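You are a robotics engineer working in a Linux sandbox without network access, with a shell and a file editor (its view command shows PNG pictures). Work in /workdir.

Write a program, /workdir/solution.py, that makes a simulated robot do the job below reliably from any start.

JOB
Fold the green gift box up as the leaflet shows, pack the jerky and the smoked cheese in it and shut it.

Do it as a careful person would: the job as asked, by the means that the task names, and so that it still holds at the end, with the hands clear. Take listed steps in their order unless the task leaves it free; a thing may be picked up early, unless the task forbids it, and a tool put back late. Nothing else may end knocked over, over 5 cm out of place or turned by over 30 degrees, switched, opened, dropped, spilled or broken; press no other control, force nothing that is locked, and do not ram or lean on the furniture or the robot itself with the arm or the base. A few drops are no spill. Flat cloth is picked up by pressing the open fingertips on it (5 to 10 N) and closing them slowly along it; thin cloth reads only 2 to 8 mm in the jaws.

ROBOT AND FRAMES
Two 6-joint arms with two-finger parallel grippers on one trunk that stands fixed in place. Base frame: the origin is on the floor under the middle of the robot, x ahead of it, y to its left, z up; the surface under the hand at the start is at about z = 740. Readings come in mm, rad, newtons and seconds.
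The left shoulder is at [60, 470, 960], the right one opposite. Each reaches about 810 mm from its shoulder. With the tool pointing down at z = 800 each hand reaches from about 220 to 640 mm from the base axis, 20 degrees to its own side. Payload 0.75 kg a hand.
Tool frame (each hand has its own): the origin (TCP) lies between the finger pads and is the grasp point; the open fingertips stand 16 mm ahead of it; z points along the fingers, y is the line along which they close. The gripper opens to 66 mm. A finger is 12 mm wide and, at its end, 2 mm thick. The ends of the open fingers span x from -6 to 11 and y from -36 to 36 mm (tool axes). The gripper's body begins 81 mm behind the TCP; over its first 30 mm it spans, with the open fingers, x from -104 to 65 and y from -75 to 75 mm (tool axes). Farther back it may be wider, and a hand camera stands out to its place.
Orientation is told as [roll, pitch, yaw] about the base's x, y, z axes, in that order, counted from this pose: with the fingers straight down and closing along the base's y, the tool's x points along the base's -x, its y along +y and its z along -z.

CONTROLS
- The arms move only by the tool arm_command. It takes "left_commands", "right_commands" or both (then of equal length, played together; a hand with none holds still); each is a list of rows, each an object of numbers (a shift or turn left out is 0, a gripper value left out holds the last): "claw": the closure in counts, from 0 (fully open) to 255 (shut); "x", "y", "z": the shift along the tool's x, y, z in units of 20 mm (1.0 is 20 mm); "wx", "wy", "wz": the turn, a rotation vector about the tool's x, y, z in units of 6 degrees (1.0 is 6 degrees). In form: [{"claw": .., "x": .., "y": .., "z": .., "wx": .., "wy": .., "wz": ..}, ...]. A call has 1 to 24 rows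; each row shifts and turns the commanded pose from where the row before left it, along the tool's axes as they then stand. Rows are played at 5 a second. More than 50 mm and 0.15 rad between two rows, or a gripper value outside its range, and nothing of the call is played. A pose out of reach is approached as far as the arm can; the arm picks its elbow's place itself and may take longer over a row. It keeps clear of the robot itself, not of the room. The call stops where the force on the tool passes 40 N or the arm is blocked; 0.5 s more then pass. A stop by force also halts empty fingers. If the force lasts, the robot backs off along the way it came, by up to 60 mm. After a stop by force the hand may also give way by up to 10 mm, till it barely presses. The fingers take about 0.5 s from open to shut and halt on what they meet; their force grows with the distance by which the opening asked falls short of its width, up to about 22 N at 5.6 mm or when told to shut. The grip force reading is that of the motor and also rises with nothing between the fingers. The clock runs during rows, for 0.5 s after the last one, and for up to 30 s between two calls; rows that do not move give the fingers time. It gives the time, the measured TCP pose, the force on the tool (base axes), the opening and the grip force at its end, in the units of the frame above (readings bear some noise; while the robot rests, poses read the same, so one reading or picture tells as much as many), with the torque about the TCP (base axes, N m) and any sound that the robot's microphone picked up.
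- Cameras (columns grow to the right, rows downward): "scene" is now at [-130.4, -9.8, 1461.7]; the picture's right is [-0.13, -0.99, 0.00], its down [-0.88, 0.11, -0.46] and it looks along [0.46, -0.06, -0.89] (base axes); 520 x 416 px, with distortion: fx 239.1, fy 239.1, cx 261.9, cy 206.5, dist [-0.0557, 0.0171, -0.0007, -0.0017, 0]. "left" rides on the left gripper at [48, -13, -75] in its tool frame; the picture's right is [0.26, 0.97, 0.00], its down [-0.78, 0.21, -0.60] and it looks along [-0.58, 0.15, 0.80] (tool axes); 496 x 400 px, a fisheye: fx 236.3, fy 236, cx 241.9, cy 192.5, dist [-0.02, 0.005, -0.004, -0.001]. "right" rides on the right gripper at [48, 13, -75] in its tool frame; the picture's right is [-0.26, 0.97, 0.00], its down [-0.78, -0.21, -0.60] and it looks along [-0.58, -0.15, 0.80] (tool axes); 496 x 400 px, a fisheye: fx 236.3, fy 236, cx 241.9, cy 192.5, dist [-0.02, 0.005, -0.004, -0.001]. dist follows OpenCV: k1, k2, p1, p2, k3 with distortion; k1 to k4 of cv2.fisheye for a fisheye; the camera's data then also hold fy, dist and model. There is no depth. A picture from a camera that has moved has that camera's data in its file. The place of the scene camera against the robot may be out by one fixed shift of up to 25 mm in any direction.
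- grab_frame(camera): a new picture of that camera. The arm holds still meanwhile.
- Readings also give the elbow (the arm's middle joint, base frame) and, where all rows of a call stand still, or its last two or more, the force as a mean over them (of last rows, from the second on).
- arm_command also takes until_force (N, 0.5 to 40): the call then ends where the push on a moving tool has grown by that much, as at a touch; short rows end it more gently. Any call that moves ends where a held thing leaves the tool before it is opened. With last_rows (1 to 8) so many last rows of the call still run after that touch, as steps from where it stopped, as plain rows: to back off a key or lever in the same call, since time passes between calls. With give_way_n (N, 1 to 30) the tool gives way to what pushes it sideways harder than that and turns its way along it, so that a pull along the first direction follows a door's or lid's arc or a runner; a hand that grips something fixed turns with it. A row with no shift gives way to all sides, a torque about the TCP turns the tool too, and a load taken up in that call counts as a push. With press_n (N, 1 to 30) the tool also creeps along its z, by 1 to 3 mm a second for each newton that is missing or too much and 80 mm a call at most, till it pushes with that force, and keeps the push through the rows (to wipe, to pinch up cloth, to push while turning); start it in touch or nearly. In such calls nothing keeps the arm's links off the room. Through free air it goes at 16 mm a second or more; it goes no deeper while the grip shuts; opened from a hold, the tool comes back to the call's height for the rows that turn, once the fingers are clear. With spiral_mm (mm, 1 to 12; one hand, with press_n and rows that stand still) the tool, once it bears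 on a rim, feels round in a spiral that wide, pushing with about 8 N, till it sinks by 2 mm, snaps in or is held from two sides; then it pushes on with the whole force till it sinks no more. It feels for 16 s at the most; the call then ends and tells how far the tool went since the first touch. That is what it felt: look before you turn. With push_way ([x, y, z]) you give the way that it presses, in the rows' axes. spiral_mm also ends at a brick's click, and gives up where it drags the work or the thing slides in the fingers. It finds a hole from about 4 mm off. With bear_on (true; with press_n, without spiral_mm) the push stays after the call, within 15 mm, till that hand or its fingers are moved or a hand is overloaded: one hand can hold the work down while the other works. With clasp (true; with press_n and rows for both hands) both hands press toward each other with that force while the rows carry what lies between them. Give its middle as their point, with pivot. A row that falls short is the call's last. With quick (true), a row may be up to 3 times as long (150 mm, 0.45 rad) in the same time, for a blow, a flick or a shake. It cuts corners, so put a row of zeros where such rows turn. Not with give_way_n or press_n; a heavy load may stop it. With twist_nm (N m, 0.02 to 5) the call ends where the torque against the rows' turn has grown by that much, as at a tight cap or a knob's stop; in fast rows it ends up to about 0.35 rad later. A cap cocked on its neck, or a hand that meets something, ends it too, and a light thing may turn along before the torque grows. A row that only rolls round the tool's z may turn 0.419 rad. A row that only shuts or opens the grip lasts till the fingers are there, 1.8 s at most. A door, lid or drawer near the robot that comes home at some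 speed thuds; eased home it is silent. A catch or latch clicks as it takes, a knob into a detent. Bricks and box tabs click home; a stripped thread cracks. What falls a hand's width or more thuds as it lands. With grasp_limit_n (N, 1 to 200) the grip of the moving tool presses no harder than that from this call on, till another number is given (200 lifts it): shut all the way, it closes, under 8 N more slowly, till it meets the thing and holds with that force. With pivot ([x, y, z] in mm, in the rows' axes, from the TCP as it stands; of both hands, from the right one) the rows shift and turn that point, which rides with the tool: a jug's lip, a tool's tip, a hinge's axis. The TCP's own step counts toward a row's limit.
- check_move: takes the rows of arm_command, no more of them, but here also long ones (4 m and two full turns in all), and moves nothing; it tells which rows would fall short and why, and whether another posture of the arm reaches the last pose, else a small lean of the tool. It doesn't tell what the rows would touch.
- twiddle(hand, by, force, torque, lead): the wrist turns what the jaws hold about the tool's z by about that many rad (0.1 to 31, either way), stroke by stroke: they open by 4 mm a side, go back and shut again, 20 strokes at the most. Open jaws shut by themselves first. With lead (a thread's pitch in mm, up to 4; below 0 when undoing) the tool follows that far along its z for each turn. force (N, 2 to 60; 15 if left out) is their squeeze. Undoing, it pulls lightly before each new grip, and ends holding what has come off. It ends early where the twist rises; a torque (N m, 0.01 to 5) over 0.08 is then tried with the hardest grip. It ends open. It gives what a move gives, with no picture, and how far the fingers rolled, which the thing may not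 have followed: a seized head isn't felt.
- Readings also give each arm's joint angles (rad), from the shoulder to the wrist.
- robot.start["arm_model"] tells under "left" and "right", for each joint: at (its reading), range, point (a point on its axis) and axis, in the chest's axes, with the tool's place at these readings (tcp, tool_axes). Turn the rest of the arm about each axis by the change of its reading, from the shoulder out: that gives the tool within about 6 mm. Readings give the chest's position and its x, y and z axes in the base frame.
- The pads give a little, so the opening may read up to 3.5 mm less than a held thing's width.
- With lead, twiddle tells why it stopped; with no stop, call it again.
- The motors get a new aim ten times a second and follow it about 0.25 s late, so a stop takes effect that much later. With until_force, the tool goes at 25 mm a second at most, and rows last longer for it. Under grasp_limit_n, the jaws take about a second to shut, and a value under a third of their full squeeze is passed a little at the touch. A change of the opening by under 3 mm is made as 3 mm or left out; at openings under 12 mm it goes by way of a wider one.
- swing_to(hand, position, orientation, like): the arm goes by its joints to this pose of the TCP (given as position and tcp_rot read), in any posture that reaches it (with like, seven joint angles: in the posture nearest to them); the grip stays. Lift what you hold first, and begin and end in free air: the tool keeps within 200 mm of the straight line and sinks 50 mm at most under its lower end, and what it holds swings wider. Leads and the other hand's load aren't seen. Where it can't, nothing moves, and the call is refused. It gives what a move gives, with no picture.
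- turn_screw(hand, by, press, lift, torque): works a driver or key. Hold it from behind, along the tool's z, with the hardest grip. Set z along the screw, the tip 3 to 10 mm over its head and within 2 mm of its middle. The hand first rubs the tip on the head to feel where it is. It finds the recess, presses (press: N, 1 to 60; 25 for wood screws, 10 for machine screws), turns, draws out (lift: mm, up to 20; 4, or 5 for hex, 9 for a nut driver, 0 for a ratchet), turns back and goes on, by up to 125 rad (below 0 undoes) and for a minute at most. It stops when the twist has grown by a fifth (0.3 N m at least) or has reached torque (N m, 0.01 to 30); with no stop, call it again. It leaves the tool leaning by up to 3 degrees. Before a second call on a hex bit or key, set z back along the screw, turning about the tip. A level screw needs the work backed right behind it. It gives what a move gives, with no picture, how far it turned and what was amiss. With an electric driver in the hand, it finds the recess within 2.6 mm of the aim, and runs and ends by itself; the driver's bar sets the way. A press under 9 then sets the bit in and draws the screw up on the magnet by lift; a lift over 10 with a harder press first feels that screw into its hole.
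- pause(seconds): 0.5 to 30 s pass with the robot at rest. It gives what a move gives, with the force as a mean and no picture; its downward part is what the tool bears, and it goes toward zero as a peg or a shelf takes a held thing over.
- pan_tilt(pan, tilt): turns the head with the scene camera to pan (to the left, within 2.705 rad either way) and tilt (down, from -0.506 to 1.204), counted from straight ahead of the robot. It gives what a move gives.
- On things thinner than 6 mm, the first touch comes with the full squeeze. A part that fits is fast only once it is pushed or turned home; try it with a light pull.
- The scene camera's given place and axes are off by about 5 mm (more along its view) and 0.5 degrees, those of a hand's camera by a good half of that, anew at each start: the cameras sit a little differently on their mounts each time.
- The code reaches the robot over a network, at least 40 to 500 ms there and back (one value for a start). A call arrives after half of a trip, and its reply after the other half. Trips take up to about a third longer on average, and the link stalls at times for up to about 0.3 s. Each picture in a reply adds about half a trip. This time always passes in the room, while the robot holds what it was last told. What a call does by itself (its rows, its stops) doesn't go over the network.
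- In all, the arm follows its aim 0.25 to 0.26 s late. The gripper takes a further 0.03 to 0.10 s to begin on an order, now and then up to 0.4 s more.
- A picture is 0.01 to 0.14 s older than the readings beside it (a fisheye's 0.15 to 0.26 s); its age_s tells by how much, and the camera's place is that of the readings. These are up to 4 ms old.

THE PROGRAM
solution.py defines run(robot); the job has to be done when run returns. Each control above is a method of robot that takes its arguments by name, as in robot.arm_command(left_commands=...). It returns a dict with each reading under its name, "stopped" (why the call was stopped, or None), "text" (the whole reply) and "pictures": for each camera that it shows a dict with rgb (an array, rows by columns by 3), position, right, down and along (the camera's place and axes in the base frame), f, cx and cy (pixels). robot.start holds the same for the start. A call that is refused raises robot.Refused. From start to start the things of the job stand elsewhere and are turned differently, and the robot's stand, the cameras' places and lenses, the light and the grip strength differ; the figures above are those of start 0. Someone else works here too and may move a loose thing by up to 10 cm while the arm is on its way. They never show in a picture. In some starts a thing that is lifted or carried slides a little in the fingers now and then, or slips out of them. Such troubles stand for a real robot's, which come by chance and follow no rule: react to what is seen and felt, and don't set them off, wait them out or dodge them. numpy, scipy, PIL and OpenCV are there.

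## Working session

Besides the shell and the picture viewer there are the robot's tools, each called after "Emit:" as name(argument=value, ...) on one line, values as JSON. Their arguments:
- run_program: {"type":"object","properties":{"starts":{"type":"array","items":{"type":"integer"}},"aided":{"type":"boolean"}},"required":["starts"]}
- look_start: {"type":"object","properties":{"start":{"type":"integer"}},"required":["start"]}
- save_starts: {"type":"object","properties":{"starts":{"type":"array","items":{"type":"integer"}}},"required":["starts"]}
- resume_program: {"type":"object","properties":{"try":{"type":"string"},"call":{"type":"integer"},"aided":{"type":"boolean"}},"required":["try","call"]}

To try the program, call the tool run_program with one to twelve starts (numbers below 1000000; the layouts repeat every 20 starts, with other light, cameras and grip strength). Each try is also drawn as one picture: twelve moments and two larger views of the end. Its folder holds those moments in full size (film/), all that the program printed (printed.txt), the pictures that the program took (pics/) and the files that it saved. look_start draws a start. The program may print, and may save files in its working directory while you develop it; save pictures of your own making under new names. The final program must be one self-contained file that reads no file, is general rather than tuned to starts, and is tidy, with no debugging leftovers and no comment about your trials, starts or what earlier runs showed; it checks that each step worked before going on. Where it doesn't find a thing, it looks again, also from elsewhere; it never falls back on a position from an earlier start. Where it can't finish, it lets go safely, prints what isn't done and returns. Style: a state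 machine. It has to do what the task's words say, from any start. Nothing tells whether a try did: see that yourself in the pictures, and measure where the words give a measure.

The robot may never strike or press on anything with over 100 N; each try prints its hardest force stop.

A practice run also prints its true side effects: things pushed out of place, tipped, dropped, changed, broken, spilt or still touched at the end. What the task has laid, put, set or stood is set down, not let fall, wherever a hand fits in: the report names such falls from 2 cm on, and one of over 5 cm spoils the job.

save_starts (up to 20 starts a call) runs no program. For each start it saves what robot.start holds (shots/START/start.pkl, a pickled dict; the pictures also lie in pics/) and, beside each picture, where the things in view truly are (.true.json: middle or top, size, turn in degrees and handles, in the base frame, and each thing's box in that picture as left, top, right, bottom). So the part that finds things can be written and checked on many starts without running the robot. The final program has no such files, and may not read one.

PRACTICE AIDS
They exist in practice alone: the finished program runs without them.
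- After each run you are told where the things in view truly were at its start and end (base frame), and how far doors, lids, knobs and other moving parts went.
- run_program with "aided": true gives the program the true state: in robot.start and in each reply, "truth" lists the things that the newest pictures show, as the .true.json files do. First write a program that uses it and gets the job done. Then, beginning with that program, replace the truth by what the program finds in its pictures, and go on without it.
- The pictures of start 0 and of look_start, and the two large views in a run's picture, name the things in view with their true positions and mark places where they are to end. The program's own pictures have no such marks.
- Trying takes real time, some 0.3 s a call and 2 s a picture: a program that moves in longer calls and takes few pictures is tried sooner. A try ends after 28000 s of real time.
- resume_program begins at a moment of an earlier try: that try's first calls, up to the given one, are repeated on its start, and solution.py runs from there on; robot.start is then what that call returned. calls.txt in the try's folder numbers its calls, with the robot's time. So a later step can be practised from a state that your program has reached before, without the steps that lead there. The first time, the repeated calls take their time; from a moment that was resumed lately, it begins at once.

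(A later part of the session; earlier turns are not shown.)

```bash
cd /workdir; sed -n 420,720p dev/parts/4_job.py
```

```text
            if self.box.angle(ear) < 78:
                self.fold_ear(*ear[1:])
        self.box.expect("inner", 7)
        rig.lift(self.right, 50)
        rig.go(self.right, [shifted(rig.here(self.right), vec(su * 40, -90, 40))], wait=0)

    # ---- the double front wall

    def hold_floor(self):
        """Has the left hand hold the box down at the place where the front wall is folded."""
        if not self.left.pressing:
            way = Way(vec(0, 22, CARD), leaning(90, 33, V), gap=0)
            self.make_room()
            self.bring_to(self.front_x, self.WALLS_Y, ["front", "inner"])
            self.rig.travel(self.left, shifted(way, 87 * Z), wait=0)
            self.rig.press(self.left, way, 24)

    def front_folds(self):
        """The front wall's angle and the inner wall's slope."""
        return self.box.angle("front"), sum(self.box.angle(hinge) for hinge in ("front", "top", "inner"))

    def get_under_inner_wall(self):
        """Slips a fingertip under the low inner wall and lifts that until it lies along the finger.

        The card's edge sticks on the pad, so the finger goes deeper only as the wall rises.
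        """
        rig, right, gap = self.rig, self.right, 58
        self.approach(right, Way(vec(-40, -240, 110), leaning(-90, 35, V), gap=OPEN), ["inner"])

        def skimming(v, z):
            return over_front(0, v, z, 50, gap)

        def under(front, reach, below, lean, gap, force=0):
            return over_front(*on_inner_wall(front, 3, 11, reach, CARD / 2 + below), lean, gap, force * rising(80 - front))

        rig.travel(right, skimming(-208, 50), wait=0)
        rig.go(right, [skimming(-208, 14), skimming(-206, 2)], 10)
        rig.go(right, [skimming(-196, 3.5), skimming(-184, 4.5), under(8, 38, 4.5, 49, gap, 2),
                       under(20, 30, 3.5, 46, gap, 2), under(30, 22, 0, 44, gap, 2)], 8)
        rig.go(right, [under(30, 22, 0, 44, g) for g in [*np.arange(gap - 11, 2, -11), 0]], wait=3, grasp_limit_n=200)

    def crease_front(self):
        """Creases the inner wall on the table and lifts the front wall by it."""
        rig, right = self.rig, self.right

        def holding(front, slope, force=NO_FORCE, out=0, gap=None):
            return Way(on_inner_wall(front, 0, slope - front, reach + out, 0), leaning(-90, 90 - slope, V), force, gap)

        self.hold_floor()
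        (front, slope), reach = self.front_folds(), 22
        if front > 25 and slope > 70:
            return
        if slope < 42:
            self.get_under_inner_wall()
        else:
            rig.travel(right, holding(front, slope, out=63, gap=36), wait=0)
            rig.go(right, [holding(front, slope)])
            rig.grip(right)
        if right.opening < 1:
            raise Trouble("the inner wall is not between the fingers")
        hinges = rig.felt(right) + np.arange(50.0)[:, None] * rig.here(right).axes[:, 2] - FRONT_HINGE * V - CARD / 2 * Z
        reach = np.clip(np.count_nonzero(np.hypot(*hinges[:, 1:].T) > 59.5), 18, 40)
        rig.go(right, [holding(15, 44), holding(0, 44), holding(0, 44, -10 * Z)], 10)
        rig.go(right, [holding(0, slope, -10 * Z) for slope in np.linspace(44, 98, 8)[1:]], angle=0.142)
        rig.pause(2)
        rig.go(right, [holding(f, 96, 3 * rising(90 - f), 5) for f in range(0, 71, 14)], 12)
        rig.pause(2)
        for hinge, angle in (("front", 36), ("top", 3), ("inner", 48)):
            self.box.expect(hinge, angle, 3)
        if right.opening < 1:
            raise Trouble("the inner wall slipped out of the fingers")
        rig.go(right, [holding(52, 92, out=5), holding(34, 88, out=5)], 16, wait=0)
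        rig.open(right, 27)
        rig.lift(right, 40)

    def roll_front(self):
        """Rolls the inner wall over the ears into the box and squeezes the double wall shut."""
        rig, right, u = self.rig, self.right, 64
        if not self.left.pressing:
            return ("crease_front",)

        def behind(v, z, lean, gap, force=NO_FORCE):
            return over_front(u, v, z, lean, gap, force, finger=1)

        def spanning(front, top, inner, lean, force, reach=36, pitch=0):
            point, normal = on_inner_wall(front, top, inner, reach), rising(270 - front)
            gap = (1.5 - (point - FRONT_HINGE * V - 1.5 * Z) @ normal) / -(leaning(-90, lean, V)[:, 1] @ normal)
            return over_front(u, *point[1:], lean, min(gap, OPEN), force, pitch, finger=1)

        rig.travel(right, behind(-165, 108, 35, 40), wait=0, grasp_limit_n=10)
        rig.go(right, [behind(-160, 80, 50, 46), behind(-150, 68, 55, 46)], 20)
        rig.go(right, [behind(-132, 70, 55, 46), behind(-105, 77, 55, 46, V), spanning(65, 4, 74, 54, 1.5 * V - Z),
                       spanning(76, 5, 76, 46, 1.5 * V - 2 * Z), spanning(85, 8, 80, 35, V - 3 * Z)], 8)
        for hinge, angle in (("front", 52), ("top", 25), ("inner", 72)):
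            self.box.expect(hinge, angle, 8)
        rig.go(right, [spanning(*folds, V - 7 * Z, 38, pitch) for *folds, pitch in (
            (88, 10, 102, 26, -1), (89, 12, 120, 18, -2), (90, 26, 124, 10, -5), (90, 44, 122, 4, -7))], 6)
        for height in (22, 20, 18, 18):
            rig.go(right, [astride_front(u, 20, 0, 4, -8)], wait=4, grasp_limit_n=200)
            if 5 < right.opening < 11:
                return
            rig.go(right, [over_front(u, -85, height, 0, min(right.opening + 8, 40), -7 * Z, -8)], wait=3)
        raise Trouble("the front wall does not close between the fingers")

    def latch_front(self):
        """Presses the wall's top down till the tabs click, while the right hand keeps the wall shut.

        That grip is eased until the inner wall slides in it. Tabs that miss their slots are
        relieved and squeezed over them again.
        """
        rig, left, right, clicks = self.rig, self.left, self.right, self.rig.clicks
        if not left.pressing:
            return ("crease_front",)
        floor, aside, height = rig.here(left), Way(vec(-70, 50, 105), leaning(180, 2, -U)), rig.felt(right)[2]

        def on_top(z, force=0):
            return Way(vec(-72, -76, z), aside.axes, -force * Z, 0)

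        def caging(gap, force):
            return astride_front(64, height, gap, force, -8)

        rig.go(right, [caging(0, 8)], wait=0)
        rig.lift(left, 80)
        rig.travel(left, aside, wait=0)
        rig.go(left, [shifted(on_top(80), -10 * U), on_top(70)])
        rig.go(left, [on_top(60)], 4)
        left.pressing = True
        for force in (26, 28, 30):
            rig.go_both([on_top(58.5, 12), on_top(57, 20), on_top(56, force)], [caging(0, 12)])
            for limit in (10, 7, 5, 3):
                if rig.clicks == clicks:
                    rig.go(right, [caging(0, limit + 2)], wait=3, grasp_limit_n=limit)
            rig.go(right, [caging(0, 3), caging(13, 3)], wait=3)
            if rig.clicks > clicks:
                rig.pause(3)
                break
            rig.go(left, [on_top(58.5, 6)])
            rig.go(right, [caging(0, 6)], wait=4, grasp_limit_n=200)
        rig.lift(left, 35)
        rig.go(left, [aside], wait=0)
        if rig.clicks == clicks:
            rig.travel(left, shifted(floor, 87 * Z), wait=0)
            rig.press(left, floor, 24)
            rig.open(right, 40)
            raise Trouble("the tabs did not click")
        for hinge, angle in (("front", 90), ("top", 86), ("inner", 94)):
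            self.box.expect(hinge, angle, 1)
        for su in (FAR, NEAR):
            for hinge in (("side", su), ("ear", su, FRONT)):
                self.box.expect(hinge, 89.5, 1)
        rig.go(left, [shifted(aside, vec(20, 70, 50))], wait=0)
        self.release_front()

    # ---- the back wall and the lid

    def clamp_front(self, down=14):
        """Holds the box by the middle of its front wall and presses it on the table."""
        rig, right = self.rig, self.right
        if not 5 < right.opening < 13:
            rig.travel(right, astride_front(10, 80, 36), wait=0)
            rig.go(right, [astride_front(10, 18, 36)])
            if not 5 < rig.grip(right) < 13:
                raise Trouble("the front wall is not between the fingers")
        rig.go(right, [astride_front(10, 18 - down / 7, 0, down)])

    def release_front(self):
        self.rig.open(self.right, 24)
        self.rig.lift(self.right, 80)

    def look_at_lid(self, unsure=("back",)):
        self.approach(self.left, Way(vec(-60, 250, 230), facing(-40), gap=OPEN), unsure)

    def hold_box_at(self, y, x=None, unsure=("back",)):
        """Looks at the box and has the right hand hold it square at its place."""
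        x = x or self.work_x
        self.look_at_lid(unsure)
        if not self.is_at(x, y):
            self.clamp_front(0)
            self.carry_by_front(x, y)
            self.look_at_lid()
        self.clamp_front()

    def raise_back(self):
        """Tips the box to get a finger under the lid, and lifts the back wall upright by it."""
        rig, left, right = self.rig, self.left, self.right
        self.hold_box_at(self.WALLS_Y)

        def under(back, lid, elevation):
            return by_finger(on_lid(back, lid, 285) - 1.5 * rising(elevation + 90), from_behind(elevation), OPEN, 1)

        rig.travel(left, Way(vec(0, 375, 125), from_behind(25), gap=OPEN), wait=0)
        tilt = np.clip(15 - 0.6 * self.box.angle("back"), 0, 15)
        rig.go(right, [astride_front(10, 18, 0, 5, tilt=tilt)], angle=0.06, wait=2)
        rig.go(left, [Way(vec(0, 345, 100), from_behind(25)), Way(vec(0, 285, 85), from_behind(25))])
        rig.go(right, [astride_front(10, 18, 0, 5), astride_front(10, 16, 0, 14)], angle=0.06)
        rig.go(left, [under(*pose) for pose in (
            (12, 6, 35), (25, 14, 50), (40, 18, 62), (58, 18, 70), (72, 18, 76), (86, 18, 80))], 25)
        rig.pause(2)
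        rig.go(left, [under(*pose) for pose in ((65, 10, 68), (45, 4, 55), (36, 0, 42))], 25, wait=0)
        rig.go(left, [shifted(rig.here(left), 70 * rising(45))], wait=0)
        self.box.expect("back", 38)
        self.box.expect("lid", 0, 2)
        self.look_at_lid(["back", "lid"])
        if self.box.angle("back") < 28:
            raise Trouble("the back wall has not stayed up")

    def fold_wing(self, su, top=156, slant=33):
        """Turns a wing in two grips; the second is slanted to keep the fingers off the lid."""
        rig, left, wing = self.rig, self.left, ("wing", su)
        self.hold_box_at(self.WALLS_Y, max(self.work_x, 358) if su == NEAR else self.work_x)
        back, lid, start = self.box.angle("back"), self.box.angle("lid"), self.box.angle(wing)
        along, normal = rising(back + lid), rising(back + lid + 90)

        def holding(angle, slanted=0, off=0, gap=None):
            out = cos(angle) * su * U + sin(angle) * normal
            wrist = cos(slanted * slant) * along + sin(slanted * slant) * out
            point = on_lid(back, lid, 245 + 3 * slanted) + su * WING_HINGE * U + (35 - 2 * slanted) * out
            return Way(point + off * wrist, tool(-wrist, np.cross(out, along)), gap=gap)

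        def pinch():
            if rig.grip(left) < 1:
                raise Trouble("a wing is not between the fingers")

        rig.travel(left, holding(start, off=100, gap=40), wait=0)
        rig.go(left, [holding(start)])
        if start < 70:
            pinch()
            rig.go(left, [holding(a) for a in [*np.arange(start + 8, 88, 8), 88, 80, 72]], angle=0.142, wait=0)
            start = 72
            self.box.expect(wing, 45, 15)
        rig.go(left, [holding(start, gap=14), holding(start), holding(start, 1)], angle=0.142, wait=0)
        pinch()
        rig.go(left, [holding(a, 1) for a in np.linspace(start, top, 12)[1:]], angle=0.142)
        rig.pause(4)
        rig.go(left, [holding(a, 1) for a in np.linspace(top, 90, 9)[1:]], angle=0.142, wait=0)
        rig.open(left, 24)
        rig.go(left, [holding(90, 1, 50), shifted(holding(90, 1, 50), 50 * along)], wait=0)
        self.box.expect(wing, 86)
        self.box.expect("flap", -15, 10)
        self.box.expect("back", back, 3)
        self.box.expect("lid", lid, 4)
        self.look_at_lid([wing])
        if self.box.angle(wing) < 75:
            raise Trouble(f"a wing stands at only {self.box.angle(wing):.0f} degrees")

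    def turn_flap(self, top=122, low=18):
        """Bends the flap over by its edge, with the lid laid back so that the hand can follow it."""
        rig, left = self.rig, self.left
        back, lid = self.box.angle("back"), self.box.angle("lid")
        start = np.clip(self.box.angle("flap"), -12, 140 - back - lid)

        def holding(back_wall, lid_fold, angle, off=0, gap=None):
            slope = back_wall + lid_fold + angle
            return Way(on_lid(back_wall, lid_fold, FLAP_HINGE) + (14 + off) * rising(slope), from_behind(slope), gap=gap)

        rig.travel(left, holding(back, lid, start, 70, 50), wait=0)
        rig.go(left, [holding(back, lid, start)])
        if rig.grip(left) < 1:
            raise Trouble("the flap is not between the fingers")
        if lid > 8:
            rig.go(left, [holding(*folds, start) for folds in np.linspace((back, lid), (30, -12), 10)[1:]], angle=0.142)
            back, lid = 30, 0
        rig.go(left, [holding(np.interp(a, [start, start + 85], [back, low]), lid, a)
                      for a in np.linspace(start, top, 18)[1:]], angle=0.142)
        rig.pause(3)
        rig.go(left, [holding(np.interp(a, [68, top], [back, low]), lid, a) for a in np.linspace(top, 68, 7)[1:]],
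               angle=0.142, wait=0)
        rig.open(left, 24)
        rig.go(left, [holding(back, lid, 68, 50)], wait=0)
        self.box.expect("flap", 68)
        self.box.expect("back", 33)

    def fold_flap(self):
        self.hold_box_at(self.WALLS_Y)
        if self.box.angle("flap") < 55:
            self.turn_flap()
            self.look_at_lid(["back", "lid", "flap"])
            if self.box.angle("flap") < 45:
                raise Trouble("the flap has not stayed up")
        self.carry_by_front(self.work_x, self.PACKING_Y)
        self.release_front()
        self.rest(self.left)

    # ---- the food

    def grasp_axes(self, place, upright=False):
        """The most upright tool axes, by pitch and roll, with which the right hand can take a pack."""
        point, along = vec(*place[:2], TABLE + 7), heading(place[2])
        along *= np.sign(along @ (self.right.chain.points[0] - point))
        across = np.cross(Z, along)
        for (pitch, roll), sign in product(self.LEANS[:1] if upright else self.LEANS, (1, -1)):
            axes = turn(along, sign * roll) @ turn(across, pitch) @ tool(-Z, -across)
            if self.can_hold(point, axes):
                return axes
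        return None

    def can_hold(self, point, axes):
        """Whether the right hand has room, reach and bend of the wrist to spare for a pose in the base frame."""
        outward = unit((point - self.right.chain.points[0]) * [1, 1, 0])
        body = point + np.array([(x, y, -97) for x in (-104, 65) for y in (-75, 75)]) @ axes.T
        joints = self.right.joints(point + 25 * outward, axes)
```

```bash
cd /workdir; sed -n 720,1000p dev/parts/4_job.py
```

```text
        joints = self.right.joints(point + 25 * outward, axes)
        return (np.all((body[:, 0] > PLATE_EDGE + 35) | (body[:, 2] > PLATE_TOP + 35))
                and joints is not None and abs(joints[3]) < 0.9 and joints[4] > 0.5)

    def search_table(self, name):
        """Finds a pack on the table with the scene camera, or else with the right hand's."""
        rig, corners = self.rig, ((220, -480), (740, 120))
        self.rest(self.right)
        score, place = self.box.find_pack(rig.picture("scene"), name, *corners)
        for way in (Way(vec(320, -280, 260), facing(30)), Way(vec(400, -150, 260), facing(-60))):
            if score < 0.27:
                rig.use(vec(0, 0, 0))
                rig.travel(self.right, way)
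                rig.pause(0.5)
                score, place = self.box.find_pack(rig.picture("right"), name, *corners)
        if score < 0.27:
            raise Trouble(f"the {name} is not to be seen")
        return place

    def close_look(self, name, place):
        """Looks at a pack from close by and at a slant, against the glare of its film."""
        rig, right, best = self.rig, self.right, (0.27, None)
        rig.use(vec(0, 0, 0))
        for swing in (0, 60, -60):
            inward = unit((right.chain.points[0] - vec(*place[:2], 0)) * [1, 1, 0])
            azimuth = np.degrees(np.arctan2(-inward[1], -inward[0])) + swing
            spot = vec(*place[:2], 75) - 70 * heading(azimuth)
            spot += inward * max(0, np.linalg.norm((spot - right.chain.points[0])[:2]) - 560)
            rig.travel(right, Way(np.maximum(spot, [260, -450, 0]), facing(azimuth), gap=OPEN))
            rig.pause(0.5)
            found = self.box.find_pack(rig.picture("right"), name, place[:2] - 120, place[:2] + 120)
            if found[0] > best[0] and np.linalg.norm(found[1][:2] - place[:2]) > 25:
                place, best = found[1], found
                continue
            best = max(best, found, key=lambda f: f[0])
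            if best[0] > 0.55:
                break
        if best[1] is None:
            raise Trouble(f"the {name} is not where it was")
        return best[1]

    def pick(self, name, place, axes):
        rig, right = self.rig, self.right
        rig.use(vec(0, 0, 0))
        way = Way(vec(*place[:2], 7 + abs(axes[2, 1]) * 25), axes, gap=OPEN)
        rig.travel(right, shifted(way, 60 * Z), wait=0)
        rig.go(right, [shifted(way, 25 * Z), way], 20, wait=2)
        if not -5 < rig.grip(right, 6, wait=7) - PACKS[name].width < 10:
            raise Trouble(f"the {name} is not between the fingers")
        rig.go(right, [shifted(way, 32 * Z)._replace(gap=0)], 15, wait=0, carrying=True)
        return way.point[2]

    def put(self, name, way):
        """Lowers the held pack onto what is under a way and lets it go."""
        rig, right, width = self.rig, self.right, PACKS[name].width
        if right.opening < width - 6:
            raise Trouble(f"the {name} has slipped out of the fingers")
        rig.go(right, [shifted(way, 18 * Z)], 20, wait=0, carrying=True)
        rig.go(right, [way._replace(force=-2 * Z)], 6, carrying=True)
        rig.open(right, width + 9)
        rig.lift(right, 85)

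    def pull_in(self, name, place):
        """Draws a pack that lies too far off nearer. Only steep fingertips stick on its film."""
        rig, right, shoulder = self.rig, self.right, self.right.chain.points[0] * [1, 1, 0]
        spot = min(footprint(PACKS[name], place, -15, -15), key=lambda point: np.linalg.norm(point - shoulder))
        inward = unit(shoulder - spot)
        rig.use(vec(0, 0, 0))
        for lean in (20, 30, 36, 40, 44):
            way = Way(spot + PACKS[name].height * Z, tool(-sin(lean) * inward - cos(lean) * Z, -inward), gap=0)
            if right.joints(*rig.to_base(shifted(way, -8 * inward))) is not None:
                break
        else:
            way = shifted(way, 5 * inward)
        rig.travel(right, shifted(way, 30 * inward + 45 * Z))
        rig.press(right, way, 3)
        right.pressing = False
        rig.go(right, [shifted(rig.here(right), 70 * inward)._replace(force=-3 * Z)], 5)
        rig.lift(right, 60)

    def in_the_way(self, name, place):
        """Whether a pack lies where the box or the hands will have to go."""
        x, y, _ = footprint(PACKS[name], place, 5, 5).T
        front, work = self.front_x, self.work_x
        zones = ((-255, front - 60, front + 30), (-230, front - 80, front + 75), (-175, front - 100, work + 100),
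                 (-130, front - 130, work + 130), (-40, 0, work + 190))
        return any(np.any((y > right) & (x > near) & (x < far)) for right, near, far in zones)

    def set_aside(self, name, place):
        """Moves a pack to the nearest bare spot where it is out of the way and easy to take."""
        rig, pack = self.rig, PACKS[name]
        for _ in range(4):
            self.rest(self.right)
            view = rig.picture("scene")
            place = self.close_look(name, place)
            axes = self.grasp_axes(place)
            if axes is not None:
                break
            self.pull_in(name, place)
            place = self.search_table(name)
        else:
            raise Trouble(f"the {name} is out of reach")
        bare, camera = view.woody & (view.light > -0.4) & (view.yellow < 0.14), self.box.camera(view, self.box.x)[:2]
        yaw = np.degrees(np.arctan2(axes[0, 1], -axes[1, 1]))
        spots = [vec(x, y, yaw + twist) for x in range(300, 521, 15) for y in range(-400, -159, 15)
                 for twist in (0, 45, -45)]
        for spot in sorted(spots, key=lambda s: np.linalg.norm(s - [*place[:2], yaw])):
            points = footprint(pack, spot, 12, 30)
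            off = (points - vec(*place[:2], 0)) @ turn(Z, place[2])
            own = np.all(np.abs(off[:, :2]) < vec(pack.length, pack.width) / 2 + 16, 1)
            free = own | (view.sample(bare, view.project(points + TABLE * Z, *camera)) > 0.5)
            turned = turn(Z, spot[2] - yaw) @ axes
            if (free.all() and not self.in_the_way(name, spot + [0, 8, 0])
                    and self.can_hold(vec(*spot[:2], TABLE + 7), turned)
                    and self.grasp_axes(spot, upright=True) is not None):
                way = Way(vec(*spot[:2], self.pick(name, place, axes) + 0.5), turned)
                rig.travel(self.right, shifted(way, 32 * Z), wait=0, carrying=True)
                self.put(name, way)
                return spot
        raise Trouble(f"there is no bare spot for the {name}")

    def make_room(self):
        for name in PACKS:
            place = self.search_table(name)
            if self.in_the_way(name, place):
                self.set_aside(name, place)
        self.rest(self.right)

    def look_inside(self):
        """Looks into the open box with the right hand and tells where each pack lies in it."""
        rig = self.rig
        rig.use(self.box.pose)
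        self.approach(self.right, Way(vec(0, -115, 130), facing(90, -90, -5), gap=OPEN), ["back"])
        view, middle, inside = self.rig.last_view, self.box.pose[:2], {}
        for name in PACKS:
            score, place = self.box.find_pack(view, name, middle - 70, middle + 70)
            if score > 0.2:
                inside[name] = place
        return inside

    def lies_well(self, name, place):
        """Whether a pack in the box leaves room for the wings and the flap."""
        u, v, _ = ((footprint(PACKS[name], place) - vec(*self.box.pose[:2], 0)) @ turn(Z, self.box.pose[2])).T
        return np.abs(u).max() < 75 and -64 < v.min() and v.max() < 80

    def pack(self, name):
        rig, right = self.rig, self.right
        place = self.look_inside().get(name)
        if place is None:
            place = self.search_table(name)
            if self.grasp_axes(place, upright=True) is None:
                place = self.set_aside(name, place)
            place = self.close_look(name, place)
        elif self.lies_well(name, place):
            return
        axes = self.grasp_axes(place, upright=True)
        if axes is None:
            raise Trouble(f"the {name} is out of reach")
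        height = self.pick(name, place, axes)
        self.box.observe(rig.picture("scene"))
        rig.use(self.box.pose)
        way, here = Way(vec(PACKS[name].slot, 6, height + CARD + 0.5), tool(-Z, -U)), rig.here(right)
        if here.point[1] < -175:
            rig.travel(right, Way(vec(here.point[0], -175, here.point[2]), here.axes), wait=0, carrying=True)
        rig.go(right, [shifted(rig.here(right), 40 * Z)], wait=0, carrying=True)
        rig.travel(right, shifted(way, 68 * Z), carrying=True)
        self.put(name, way)
        place = self.look_inside().get(name)
        if place is None or not self.lies_well(name, place):
            raise Trouble(f"the {name} does not lie as it should in the box")

    # ---- shutting the box

    def expect_sprung_lid(self):
        """A lid that has been brought over and let go again stands about upright."""
        for hinge, angle in (("back", 46), ("lid", 44), ("flap", 68)):
            self.box.expect(hinge, angle)

    def tuck_flap(self, aim):
        """Pushes the flap in while the lid stands ajar, lowers both, and feels whether it went in.

        The height of the flap follows from where the left fingertip has come to rest on the lid.
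        """
        rig, left, right = self.rig, self.left, self.right

        def tucking(ajar, flap, off=0, force=0):
            slope = 180 - ajar + flap
            point = on_lid(90, 90 - ajar, FLAP_HINGE) + 25 * rising(slope) - (2.5 + off) * rising(slope + 90)
            return over_front(*point, 58, 0, force * rising(slope + 90), 4)

        def felt_ajar(meant):
            return meant - 2 + 1.1 * (rig.felt(left) - rig.here(left).point) @ rising(90 - meant)

        rig.go(left, [against_lid(aim, 3 * rising(270 - aim))], 4, wait=2)
        wide = felt_ajar(aim)
        if wide < 19:
            return False
        rig.go(right, [tucking(wide, 60, 22), tucking(wide, 66)], 10)
        rig.go_both([against_lid(aim, -3 * Z - push * V) for push in (2, 4)],
                    [tucking(wide, 85, 0, 3), tucking(wide, 102, 0, 4), tucking(wide, 116, 0, 5)], 5, wait=2)
        rig.go_both([against_lid(ajar, -4 * Z - 4 * V) for ajar in np.linspace(aim, 13, 6)[1:]],
                    [tucking(ajar, min(94 + ajar, 116), 0, 5) for ajar in np.linspace(wide, 13, 6)[1:]], 10, wait=2)
        went_in = rig.felt(right)[1] - rig.here(right).point[1] > 3 and felt_ajar(13) < 20
        rig.go_both([against_lid(13, -4 * Z)], [tucking(13, 100, 5), tucking(13, 100, 35)], 12)
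        return went_in

    def shut_lid(self):
        """The left hand brings the lid over, the right one backs the box and then tucks the flap in."""
        rig, left, right = self.rig, self.left, self.right
        if self.box.angle("lid") < 20:
            self.hold_box_at(self.PACKING_Y, unsure=["back", "lid", "flap"])
        else:
            self.lid_gap()
            self.clamp_front()
        if self.box.angle("flap") < 30:
            return ("fold_flap",)

        def bearing(*angles):
            return [against_lid(ajar, 3 * rising(270 - ajar)) for ajar in angles]

        def backing(z, lean, gap, force=0):
            return over_front(10, -83.5, z, lean, gap, force * V, 4)

        rig.travel(left, behind_lid(320, 150, 30), wait=0)
        rig.go(left, [behind_lid(280, 88, 25), behind_lid(215, 82, 25)])
        rig.go(left, [behind_lid(165, 100, 25), behind_lid(120, 110, 25), against_lid(84, -V)], 15)
        rig.go(right, [astride_front(10, 18, 0), backing(22, 0, 18), backing(38, 0, 18, 2), backing(39, 15, 20, 2),
                       backing(40, 32, 24, 3), backing(42, 48, 26, 3)], wait=0)
        rig.go(left, bearing(74, 64, 56), 8)
        rig.go(left, bearing(48, 44), 5)
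        self.expect_sprung_lid()
        rig.go(right, [over_front(10, -92, 52, 50, 26, pitch=4), over_front(0, -125, 75, 58, 0, pitch=4)], wait=0)
        rig.go(left, bearing(36), 5, wait=0)
        if not any(self.tuck_flap(aim) for aim in (28, 32, 36)):
            raise Trouble("the flap does not go in behind the front wall")
        rig.go(left, [against_lid(7, -4 * Z)], wait=2)
        self.box.expect("back", 90, 1)
        self.box.expect("lid", 85, 4)
        self.box.expect("flap", 92, 2)
        for su in (FAR, NEAR):
            self.box.expect(("wing", su), 88, 1)
            self.box.expect(("ear", su, BACK), 89.5, 1)

    def press_lid(self):
        """Presses the lid and the front wall's top down flush, and sees that they stay so."""
        rig, right, axes = self.rig, self.right, leaning(-90, 30, V)
        rig.travel(right, Way(vec(0, -100, 120), axes, gap=0), wait=0)
        rig.go(right, [Way(vec(0, -58, 105), axes), Way(vec(0, -60, 70), axes, -2 * Z)])
        rig.lift(self.left, 60)
        self.rest(self.left)
        aim = 64
        for _ in range(5):
            rig.go(right, [Way(vec(0, -60, aim), axes, -4 * Z)], 4, wait=3)
            proud = rig.felt(right)[2] - 56.5
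            if proud < 1:
                break
            aim -= min(0.8 * proud + 0.5, 5)
        rig.lift(right, 50)
        self.box.expect("lid", 90, 3)
        if self.lid_gap() > 20:
            self.expect_sprung_lid()
            return ("shut_lid",)
        on_wall = Way(vec(0, -77, 56), tool(-Z, -U), gap=0)
        rig.travel(right, shifted(on_wall, 40 * Z), wait=0)
        rig.press(right, on_wall, 24)
        rig.pause(3)
        rig.lift(right, 50)
        if self.lid_gap() > 4:
            raise Trouble("the lid is not down")
        self.rest(right)

    def lid_gap(self):
        """Looks by how many degrees the lid stands ajar."""
        self.look(self.right, Way(vec(-28, -215, 135), facing(90, -90, 10), gap=OPEN), ["back", "lid", "flap"])
        return 180 - self.box.angle("back") - self.box.angle("lid")


def run(robot):
    Job(robot).run()
```

```bash
cd /workdir; cat dev/parts/3_motion.py
```

```text
# ---------------------------------------------------------------- moving

# A pose of the point between the fingertips, the force to push with there and the jaws' gap.
Way = namedtuple("Way", "point axes force gap", defaults=(NO_FORCE, None))


def by_finger(point, axes, gap, finger, force=NO_FORCE):
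    """The way that puts one fingertip (+1 or -1 along the tool's y) on a point."""
    return Way(point - finger * gap / 2 * axes[:, 1], axes, force, gap)


def shifted(way, shift):
    return way._replace(point=way.point + shift)


class Arm:
    """One soft arm: where it is, where it is meant to be, and the command that gets it there."""

    STIFFNESS = vec(43, 265, 227, 78, 37, 10.4)           # N m / rad
    SAG = vec(0, 2.61, 3.0, 6.74, 2.32, 0)                # mrad per 100 mm of the hand's lever
    FRICTION = vec(4.6, 0.2, 6.2, 2.1, 1.8, 5.2)          # mrad
    LOAD_FRICTION = vec(0, 2.54, 0.51, 0, 0, 0)           # mrad per 100 mm of the hand's lever

    def __init__(self, name, estimate, reply):
        self.name, self.estimate, self.chain = name, estimate, estimate.chains[name]
        self.read(reply)
        self.gap = OPEN
        self.reset(read_pose(reply, name))

    def read(self, reply):
        joints = np.array(reply[self.name + "_joint angles"])[JOINTS]
        self.q, _ = self.chain.inverse(*read_pose(reply, self.name), joints)
        self.opening = reply[self.name + "_opening"]

    def reset(self, commanded):
        self.commanded, self.aim = commanded, self.q.copy()
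        self.sliding, self.push, self.pressing = np.zeros(6), NO_FORCE, False

    def tip(self, q):
        """The true pose of the fingertips when the joints read q."""
        errors = self.estimate.x[Estimate.ARMS[self.name]]
        position, axes, _, _ = self.chain.forward(q + errors[:6])
        return position + errors[12:] + TIP * axes[:, 2], axes

    def joints(self, point, axes, near=None, slack=8):
        """The joint readings at which the fingertips truly have a pose, or None if out of reach."""
        errors = self.estimate.x[Estimate.ARMS[self.name]]
        position = point - errors[12:] - TIP * axes[:, 2]
        if near is None:
            q, miss = self.chain.posture(position, axes)
        else:
            q, miss = self.chain.inverse(position, axes, near + errors[:6])
        return q - errors[:6] if miss < slack else None

    def yielding(self, force):
        """By how much the joints give way when the fingertips push with a force."""
        _, axes, jacobian, _ = self.chain.forward(self.aim)
        return (jacobian[:3].T + np.cross(jacobian[3:].T, TIP * axes[:, 2])) @ force / 1000 / self.STIFFNESS

    def lag(self, q, sliding):
        """By how much weight and friction keep the joints from their command."""
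        position, axes, jacobian, points = self.chain.forward(q)
        levers = np.cross(jacobian[3:].T, position - 100 * axes[:, 2] - points)[:, 2] / 100
        lag = levers * self.SAG + sliding * (self.FRICTION + np.abs(levers) * self.LOAD_FRICTION)
        lag[1] += 2.6 * np.cross(jacobian[3:, 1], points[2] - points[1])[2] / 100
        return lag / 1000

    def holding_command(self, sliding=0, push=NO_FORCE):
        """The command that bears the arm's weight where it is, as a stop leaves it."""
        return self.chain.forward(self.q + 0.9 * self.lag(self.q, sliding) + self.yielding(push))[:2]

    def trim(self):
        """Takes part of what the fingertips miss their aim by in free air for a drift of the command."""
        position, axes = self.commanded
        self.commanded = position + 0.3 * np.clip(self.tip(self.q)[0] - self.tip(self.aim)[0], -4, 4), axes

    def row(self, step=None):
        """The row of arm_command for a step (joints, push, gap), or for staying as meant."""
        if step is not None:
            if not self.pressing:
                self.sliding = np.clip(self.sliding + (step[0] - self.aim) / 0.0015, -1, 1)
            self.aim, self.push, self.gap = step
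        position, axes, _, _ = self.chain.forward(self.aim + self.lag(self.aim, self.sliding) + self.yielding(self.push))
        old_position, old_axes = self.commanded
        shift, twist = old_axes.T @ (position - old_position), turn_between(old_axes, axes)
        excess = max(1, np.linalg.norm(shift) / 49, np.linalg.norm(twist) / 0.148)
        shift, twist = shift / excess, twist / excess
        self.commanded = old_position + old_axes @ shift, old_axes @ spin(twist)
        values = np.r_[shift / 20, np.degrees(twist) / 6, 255 * np.clip(1 - self.gap / OPEN, 0, 1)]
        return dict(zip(("x", "y", "z", "wx", "wy", "wz", "claw"), values.tolist()))


class Rig:
    """The robot as the job uses it. Ways are given in the frame last set with use()."""

    def __init__(self, robot):
        self.robot = robot
        self.estimate = Estimate(robot.start)
        self.arms = [Arm(hand, self.estimate, robot.start) for hand in ("left", "right")]
        self.clicks, self.last_view, self.last_moved = 0, None, None
        self.use(vec(0, 0, 0))

    def use(self, pose):
        self.origin, self.rotation = vec(*pose[:2], TABLE), turn(Z, pose[2])

    def call(self, control, **arguments):
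        try:
            reply = getattr(self.robot, control)(**arguments)
        except self.robot.Refused as refusal:
            raise Trouble(f"{control} was refused: {refusal}") from refusal
        if "left_position" in reply:
            for arm in self.arms:
                arm.read(reply)
        self.clicks += sum(line.count("click") for line in reply["text"].splitlines() if line.startswith("heard"))
        return reply

    def pause(self, seconds):
        self.call("pause", seconds=seconds)

    def picture(self, camera):
        arm = next((arm for arm in self.arms if arm.name == camera), None)
        picture = self.call("grab_frame", camera=camera)["pictures"][camera]
        self.last_view = self.estimate.view(camera, picture, arm.q if arm else None)
        return self.last_view

    def to_base(self, way):
        return self.origin + self.rotation @ way.point, self.rotation @ way.axes

    def way_at(self, arm, q):
        point, axes = arm.tip(q)
        return Way(self.rotation.T @ (point - self.origin), self.rotation.T @ axes)

    def here(self, arm):
        """Where the fingertips are meant to be."""
        return self.way_at(arm, arm.aim)

    def felt(self, arm):
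        """Where the joint readings put the fingertips."""
        return self.way_at(arm, arm.q).point

    def plan(self, arm, ways, step=30, angle=0.1, slack=12):
        """The steps that take the fingertips along straight lines through the ways."""
        (point, axes), push, gap, q, steps = arm.tip(arm.aim), arm.push, arm.gap, arm.aim, []
        for way in ways:
            new_point, new_axes = self.to_base(way)
            new_push, new_gap = self.rotation @ way.force, gap if way.gap is None else way.gap
            twist = turn_between(axes, new_axes)
            moving = int(max(1, np.ceil(np.linalg.norm(new_point - point) / step), np.ceil(np.linalg.norm(twist) / angle)))
            count = int(max(moving, np.ceil(np.linalg.norm(new_push - push) / 4)))
            for i in range(1, count + 1):
                t = min(i / moving, 1)
                q = arm.joints(point + (new_point - point) * t, axes @ spin(twist * t), q, slack)
                if q is None:
                    raise Trouble(f"the {arm.name} hand cannot reach {new_point.round()}")
                steps.append((q, push + (new_push - push) * i / count, gap + (new_gap - gap) * i / count))
            point, axes, push, gap = new_point, new_axes, new_push, new_gap
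        return steps

    def play(self, plans, wait=1, carrying=False, **options):
        """Plays the steps of one or both arms. Card that is let go on purpose is no reason to stop."""
        total, done, resumed = max(map(len, plans.values())), 0, 0
        self.last_moved = next(iter(plans))
        while done < total:
            arms, count = self.arms if resumed else list(plans), min(16, total - done)
            rows, states = {arm: [] for arm in arms}, []
            for i in range(done, done + count + (wait if done + count == total else 0)):
                for arm in arms:
                    rows[arm].append(arm.row(plans[arm][i] if i < len(plans.get(arm, ())) else None))
                states.append([(arm.aim, arm.sliding) for arm in arms])
            reply = self.call("arm_command", **{arm.name + "_commands": rows[arm] for arm in arms}, **options)
            if not reply["stopped"]:
                for arm in arms:
                    if f"{arm.name} hand out of reach" in reply["text"]:
                        arm.commanded = arm.holding_command(arm.sliding, arm.push)
                done += count
                continue
            row = re.search(r"row (\d+)", reply["stopped"])
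            if "left the tool" not in reply["stopped"] or carrying or not row or resumed > 5:
                for arm in self.arms:
                    arm.reset(arm.holding_command())
                raise Trouble("the move was stopped: " + reply["stopped"])
            played = min(int(row.group(1)), count) - 1
            for arm, state in zip(arms, states[played]):
                arm.aim, arm.sliding = state
            for arm in self.arms:
                arm.commanded = arm.holding_command()
            done, resumed = done + played, resumed + 1

    def go(self, arm, ways, step=30, angle=0.1, slack=12, **options):
        self.play({arm: self.plan(arm, ways, step, angle, slack)}, **options)

    def go_both(self, left_ways, right_ways, step=30, **options):
        self.play({arm: self.plan(arm, ways, step) for arm, ways in zip(self.arms, (left_ways, right_ways))}, **options)

    def travel(self, arm, way, **options):
        """Goes straight to a way through free air, turning the tool the way round that the wrist can.

        Where the straight line leaves the arm's reach, the joints go straight instead.
        """
        point, axes = self.to_base(way)
        goal, start = arm.joints(point, axes), self.here(arm).point
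        if goal is None:
            raise Trouble(f"the {arm.name} hand cannot reach {point.round()}")

        def by_joints(t):
            return self.way_at(arm, arm.aim + (goal - arm.aim) * t)._replace(gap=way.gap)

        samples = [by_joints(t).axes for t in np.linspace(0, 1, 21)]
        sweep = 20 * max(np.linalg.norm(turn_between(a, b)) for a, b in zip(samples, samples[1:]))
        count = int(max(sweep / 0.13, np.linalg.norm(way.point - start) / 40)) + 1
        shares, arm.pressing = np.arange(1, count + 1) / count, False
        try:
            steps = self.plan(arm, [by_joints(t)._replace(point=start + (way.point - start) * t) for t in shares], 45, 0.145, 8)
        except Trouble:
            steps = self.plan(arm, [by_joints(t) for t in shares], 45, 0.145, np.inf)
        self.play({arm: steps}, **options)
        arm.trim()

    def grip(self, arm, limit=200, wait=3, force=NO_FORCE):
        """Shuts the jaws where the hand is and gives the opening that they stop at."""
        self.go(arm, [self.here(arm)._replace(force=force, gap=0)], wait=wait, grasp_limit_n=limit)
        return arm.opening

    def open(self, arm, gap=OPEN):
        self.go(arm, [self.here(arm)._replace(gap=gap)], wait=2)

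    def lift(self, arm, height):
        """Takes the push away and goes up, as straight as the arm's reach allows."""
        here = self.here(arm)
        if arm.push.any():
            self.go(arm, [here], wait=0)
        arm.pressing = False
        self.go(arm, [shifted(here, height * Z)], slack=np.inf, wait=0)

    def press(self, arm, way, force):
        """Sets the fingertips down at a way and presses there, going lower until they bear."""
        arm.pressing = False
        if self.here(arm).point[2] > way.point[2] + 15:
            self.go(arm, [shifted(way, 14 * Z)], 25, wait=0)
        self.go(arm, [way], 5, wait=0)
        arm.pressing, arm.sliding = True, 0.3 * arm.sliding
        for _ in range(3):
            self.go(arm, [way._replace(force=-force * Z)])
            unhindered = way.point[2] - self.way_at(arm, arm.aim + arm.yielding(arm.push)).point[2]
            if way.point[2] - self.felt(arm)[2] < 0.45 * unhindered:
                return
            way = way._replace(point=vec(*way.point[:2], self.felt(arm)[2]))
        raise Trouble(f"the {arm.name} hand found nothing to press on")

    def take_up(self, arm):
        """Makes the robot's commanded pose known, from a little above where the hand is."""
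        position, axes, _, _ = arm.chain.forward(arm.q)
        position = position + 12 * Z
        self.call("swing_to", hand=arm.name, position=position.tolist(),
                  orientation=Rotation.from_matrix(axes @ FINGERS_DOWN).as_euler("xyz").tolist())
        arm.reset((position, axes))
```

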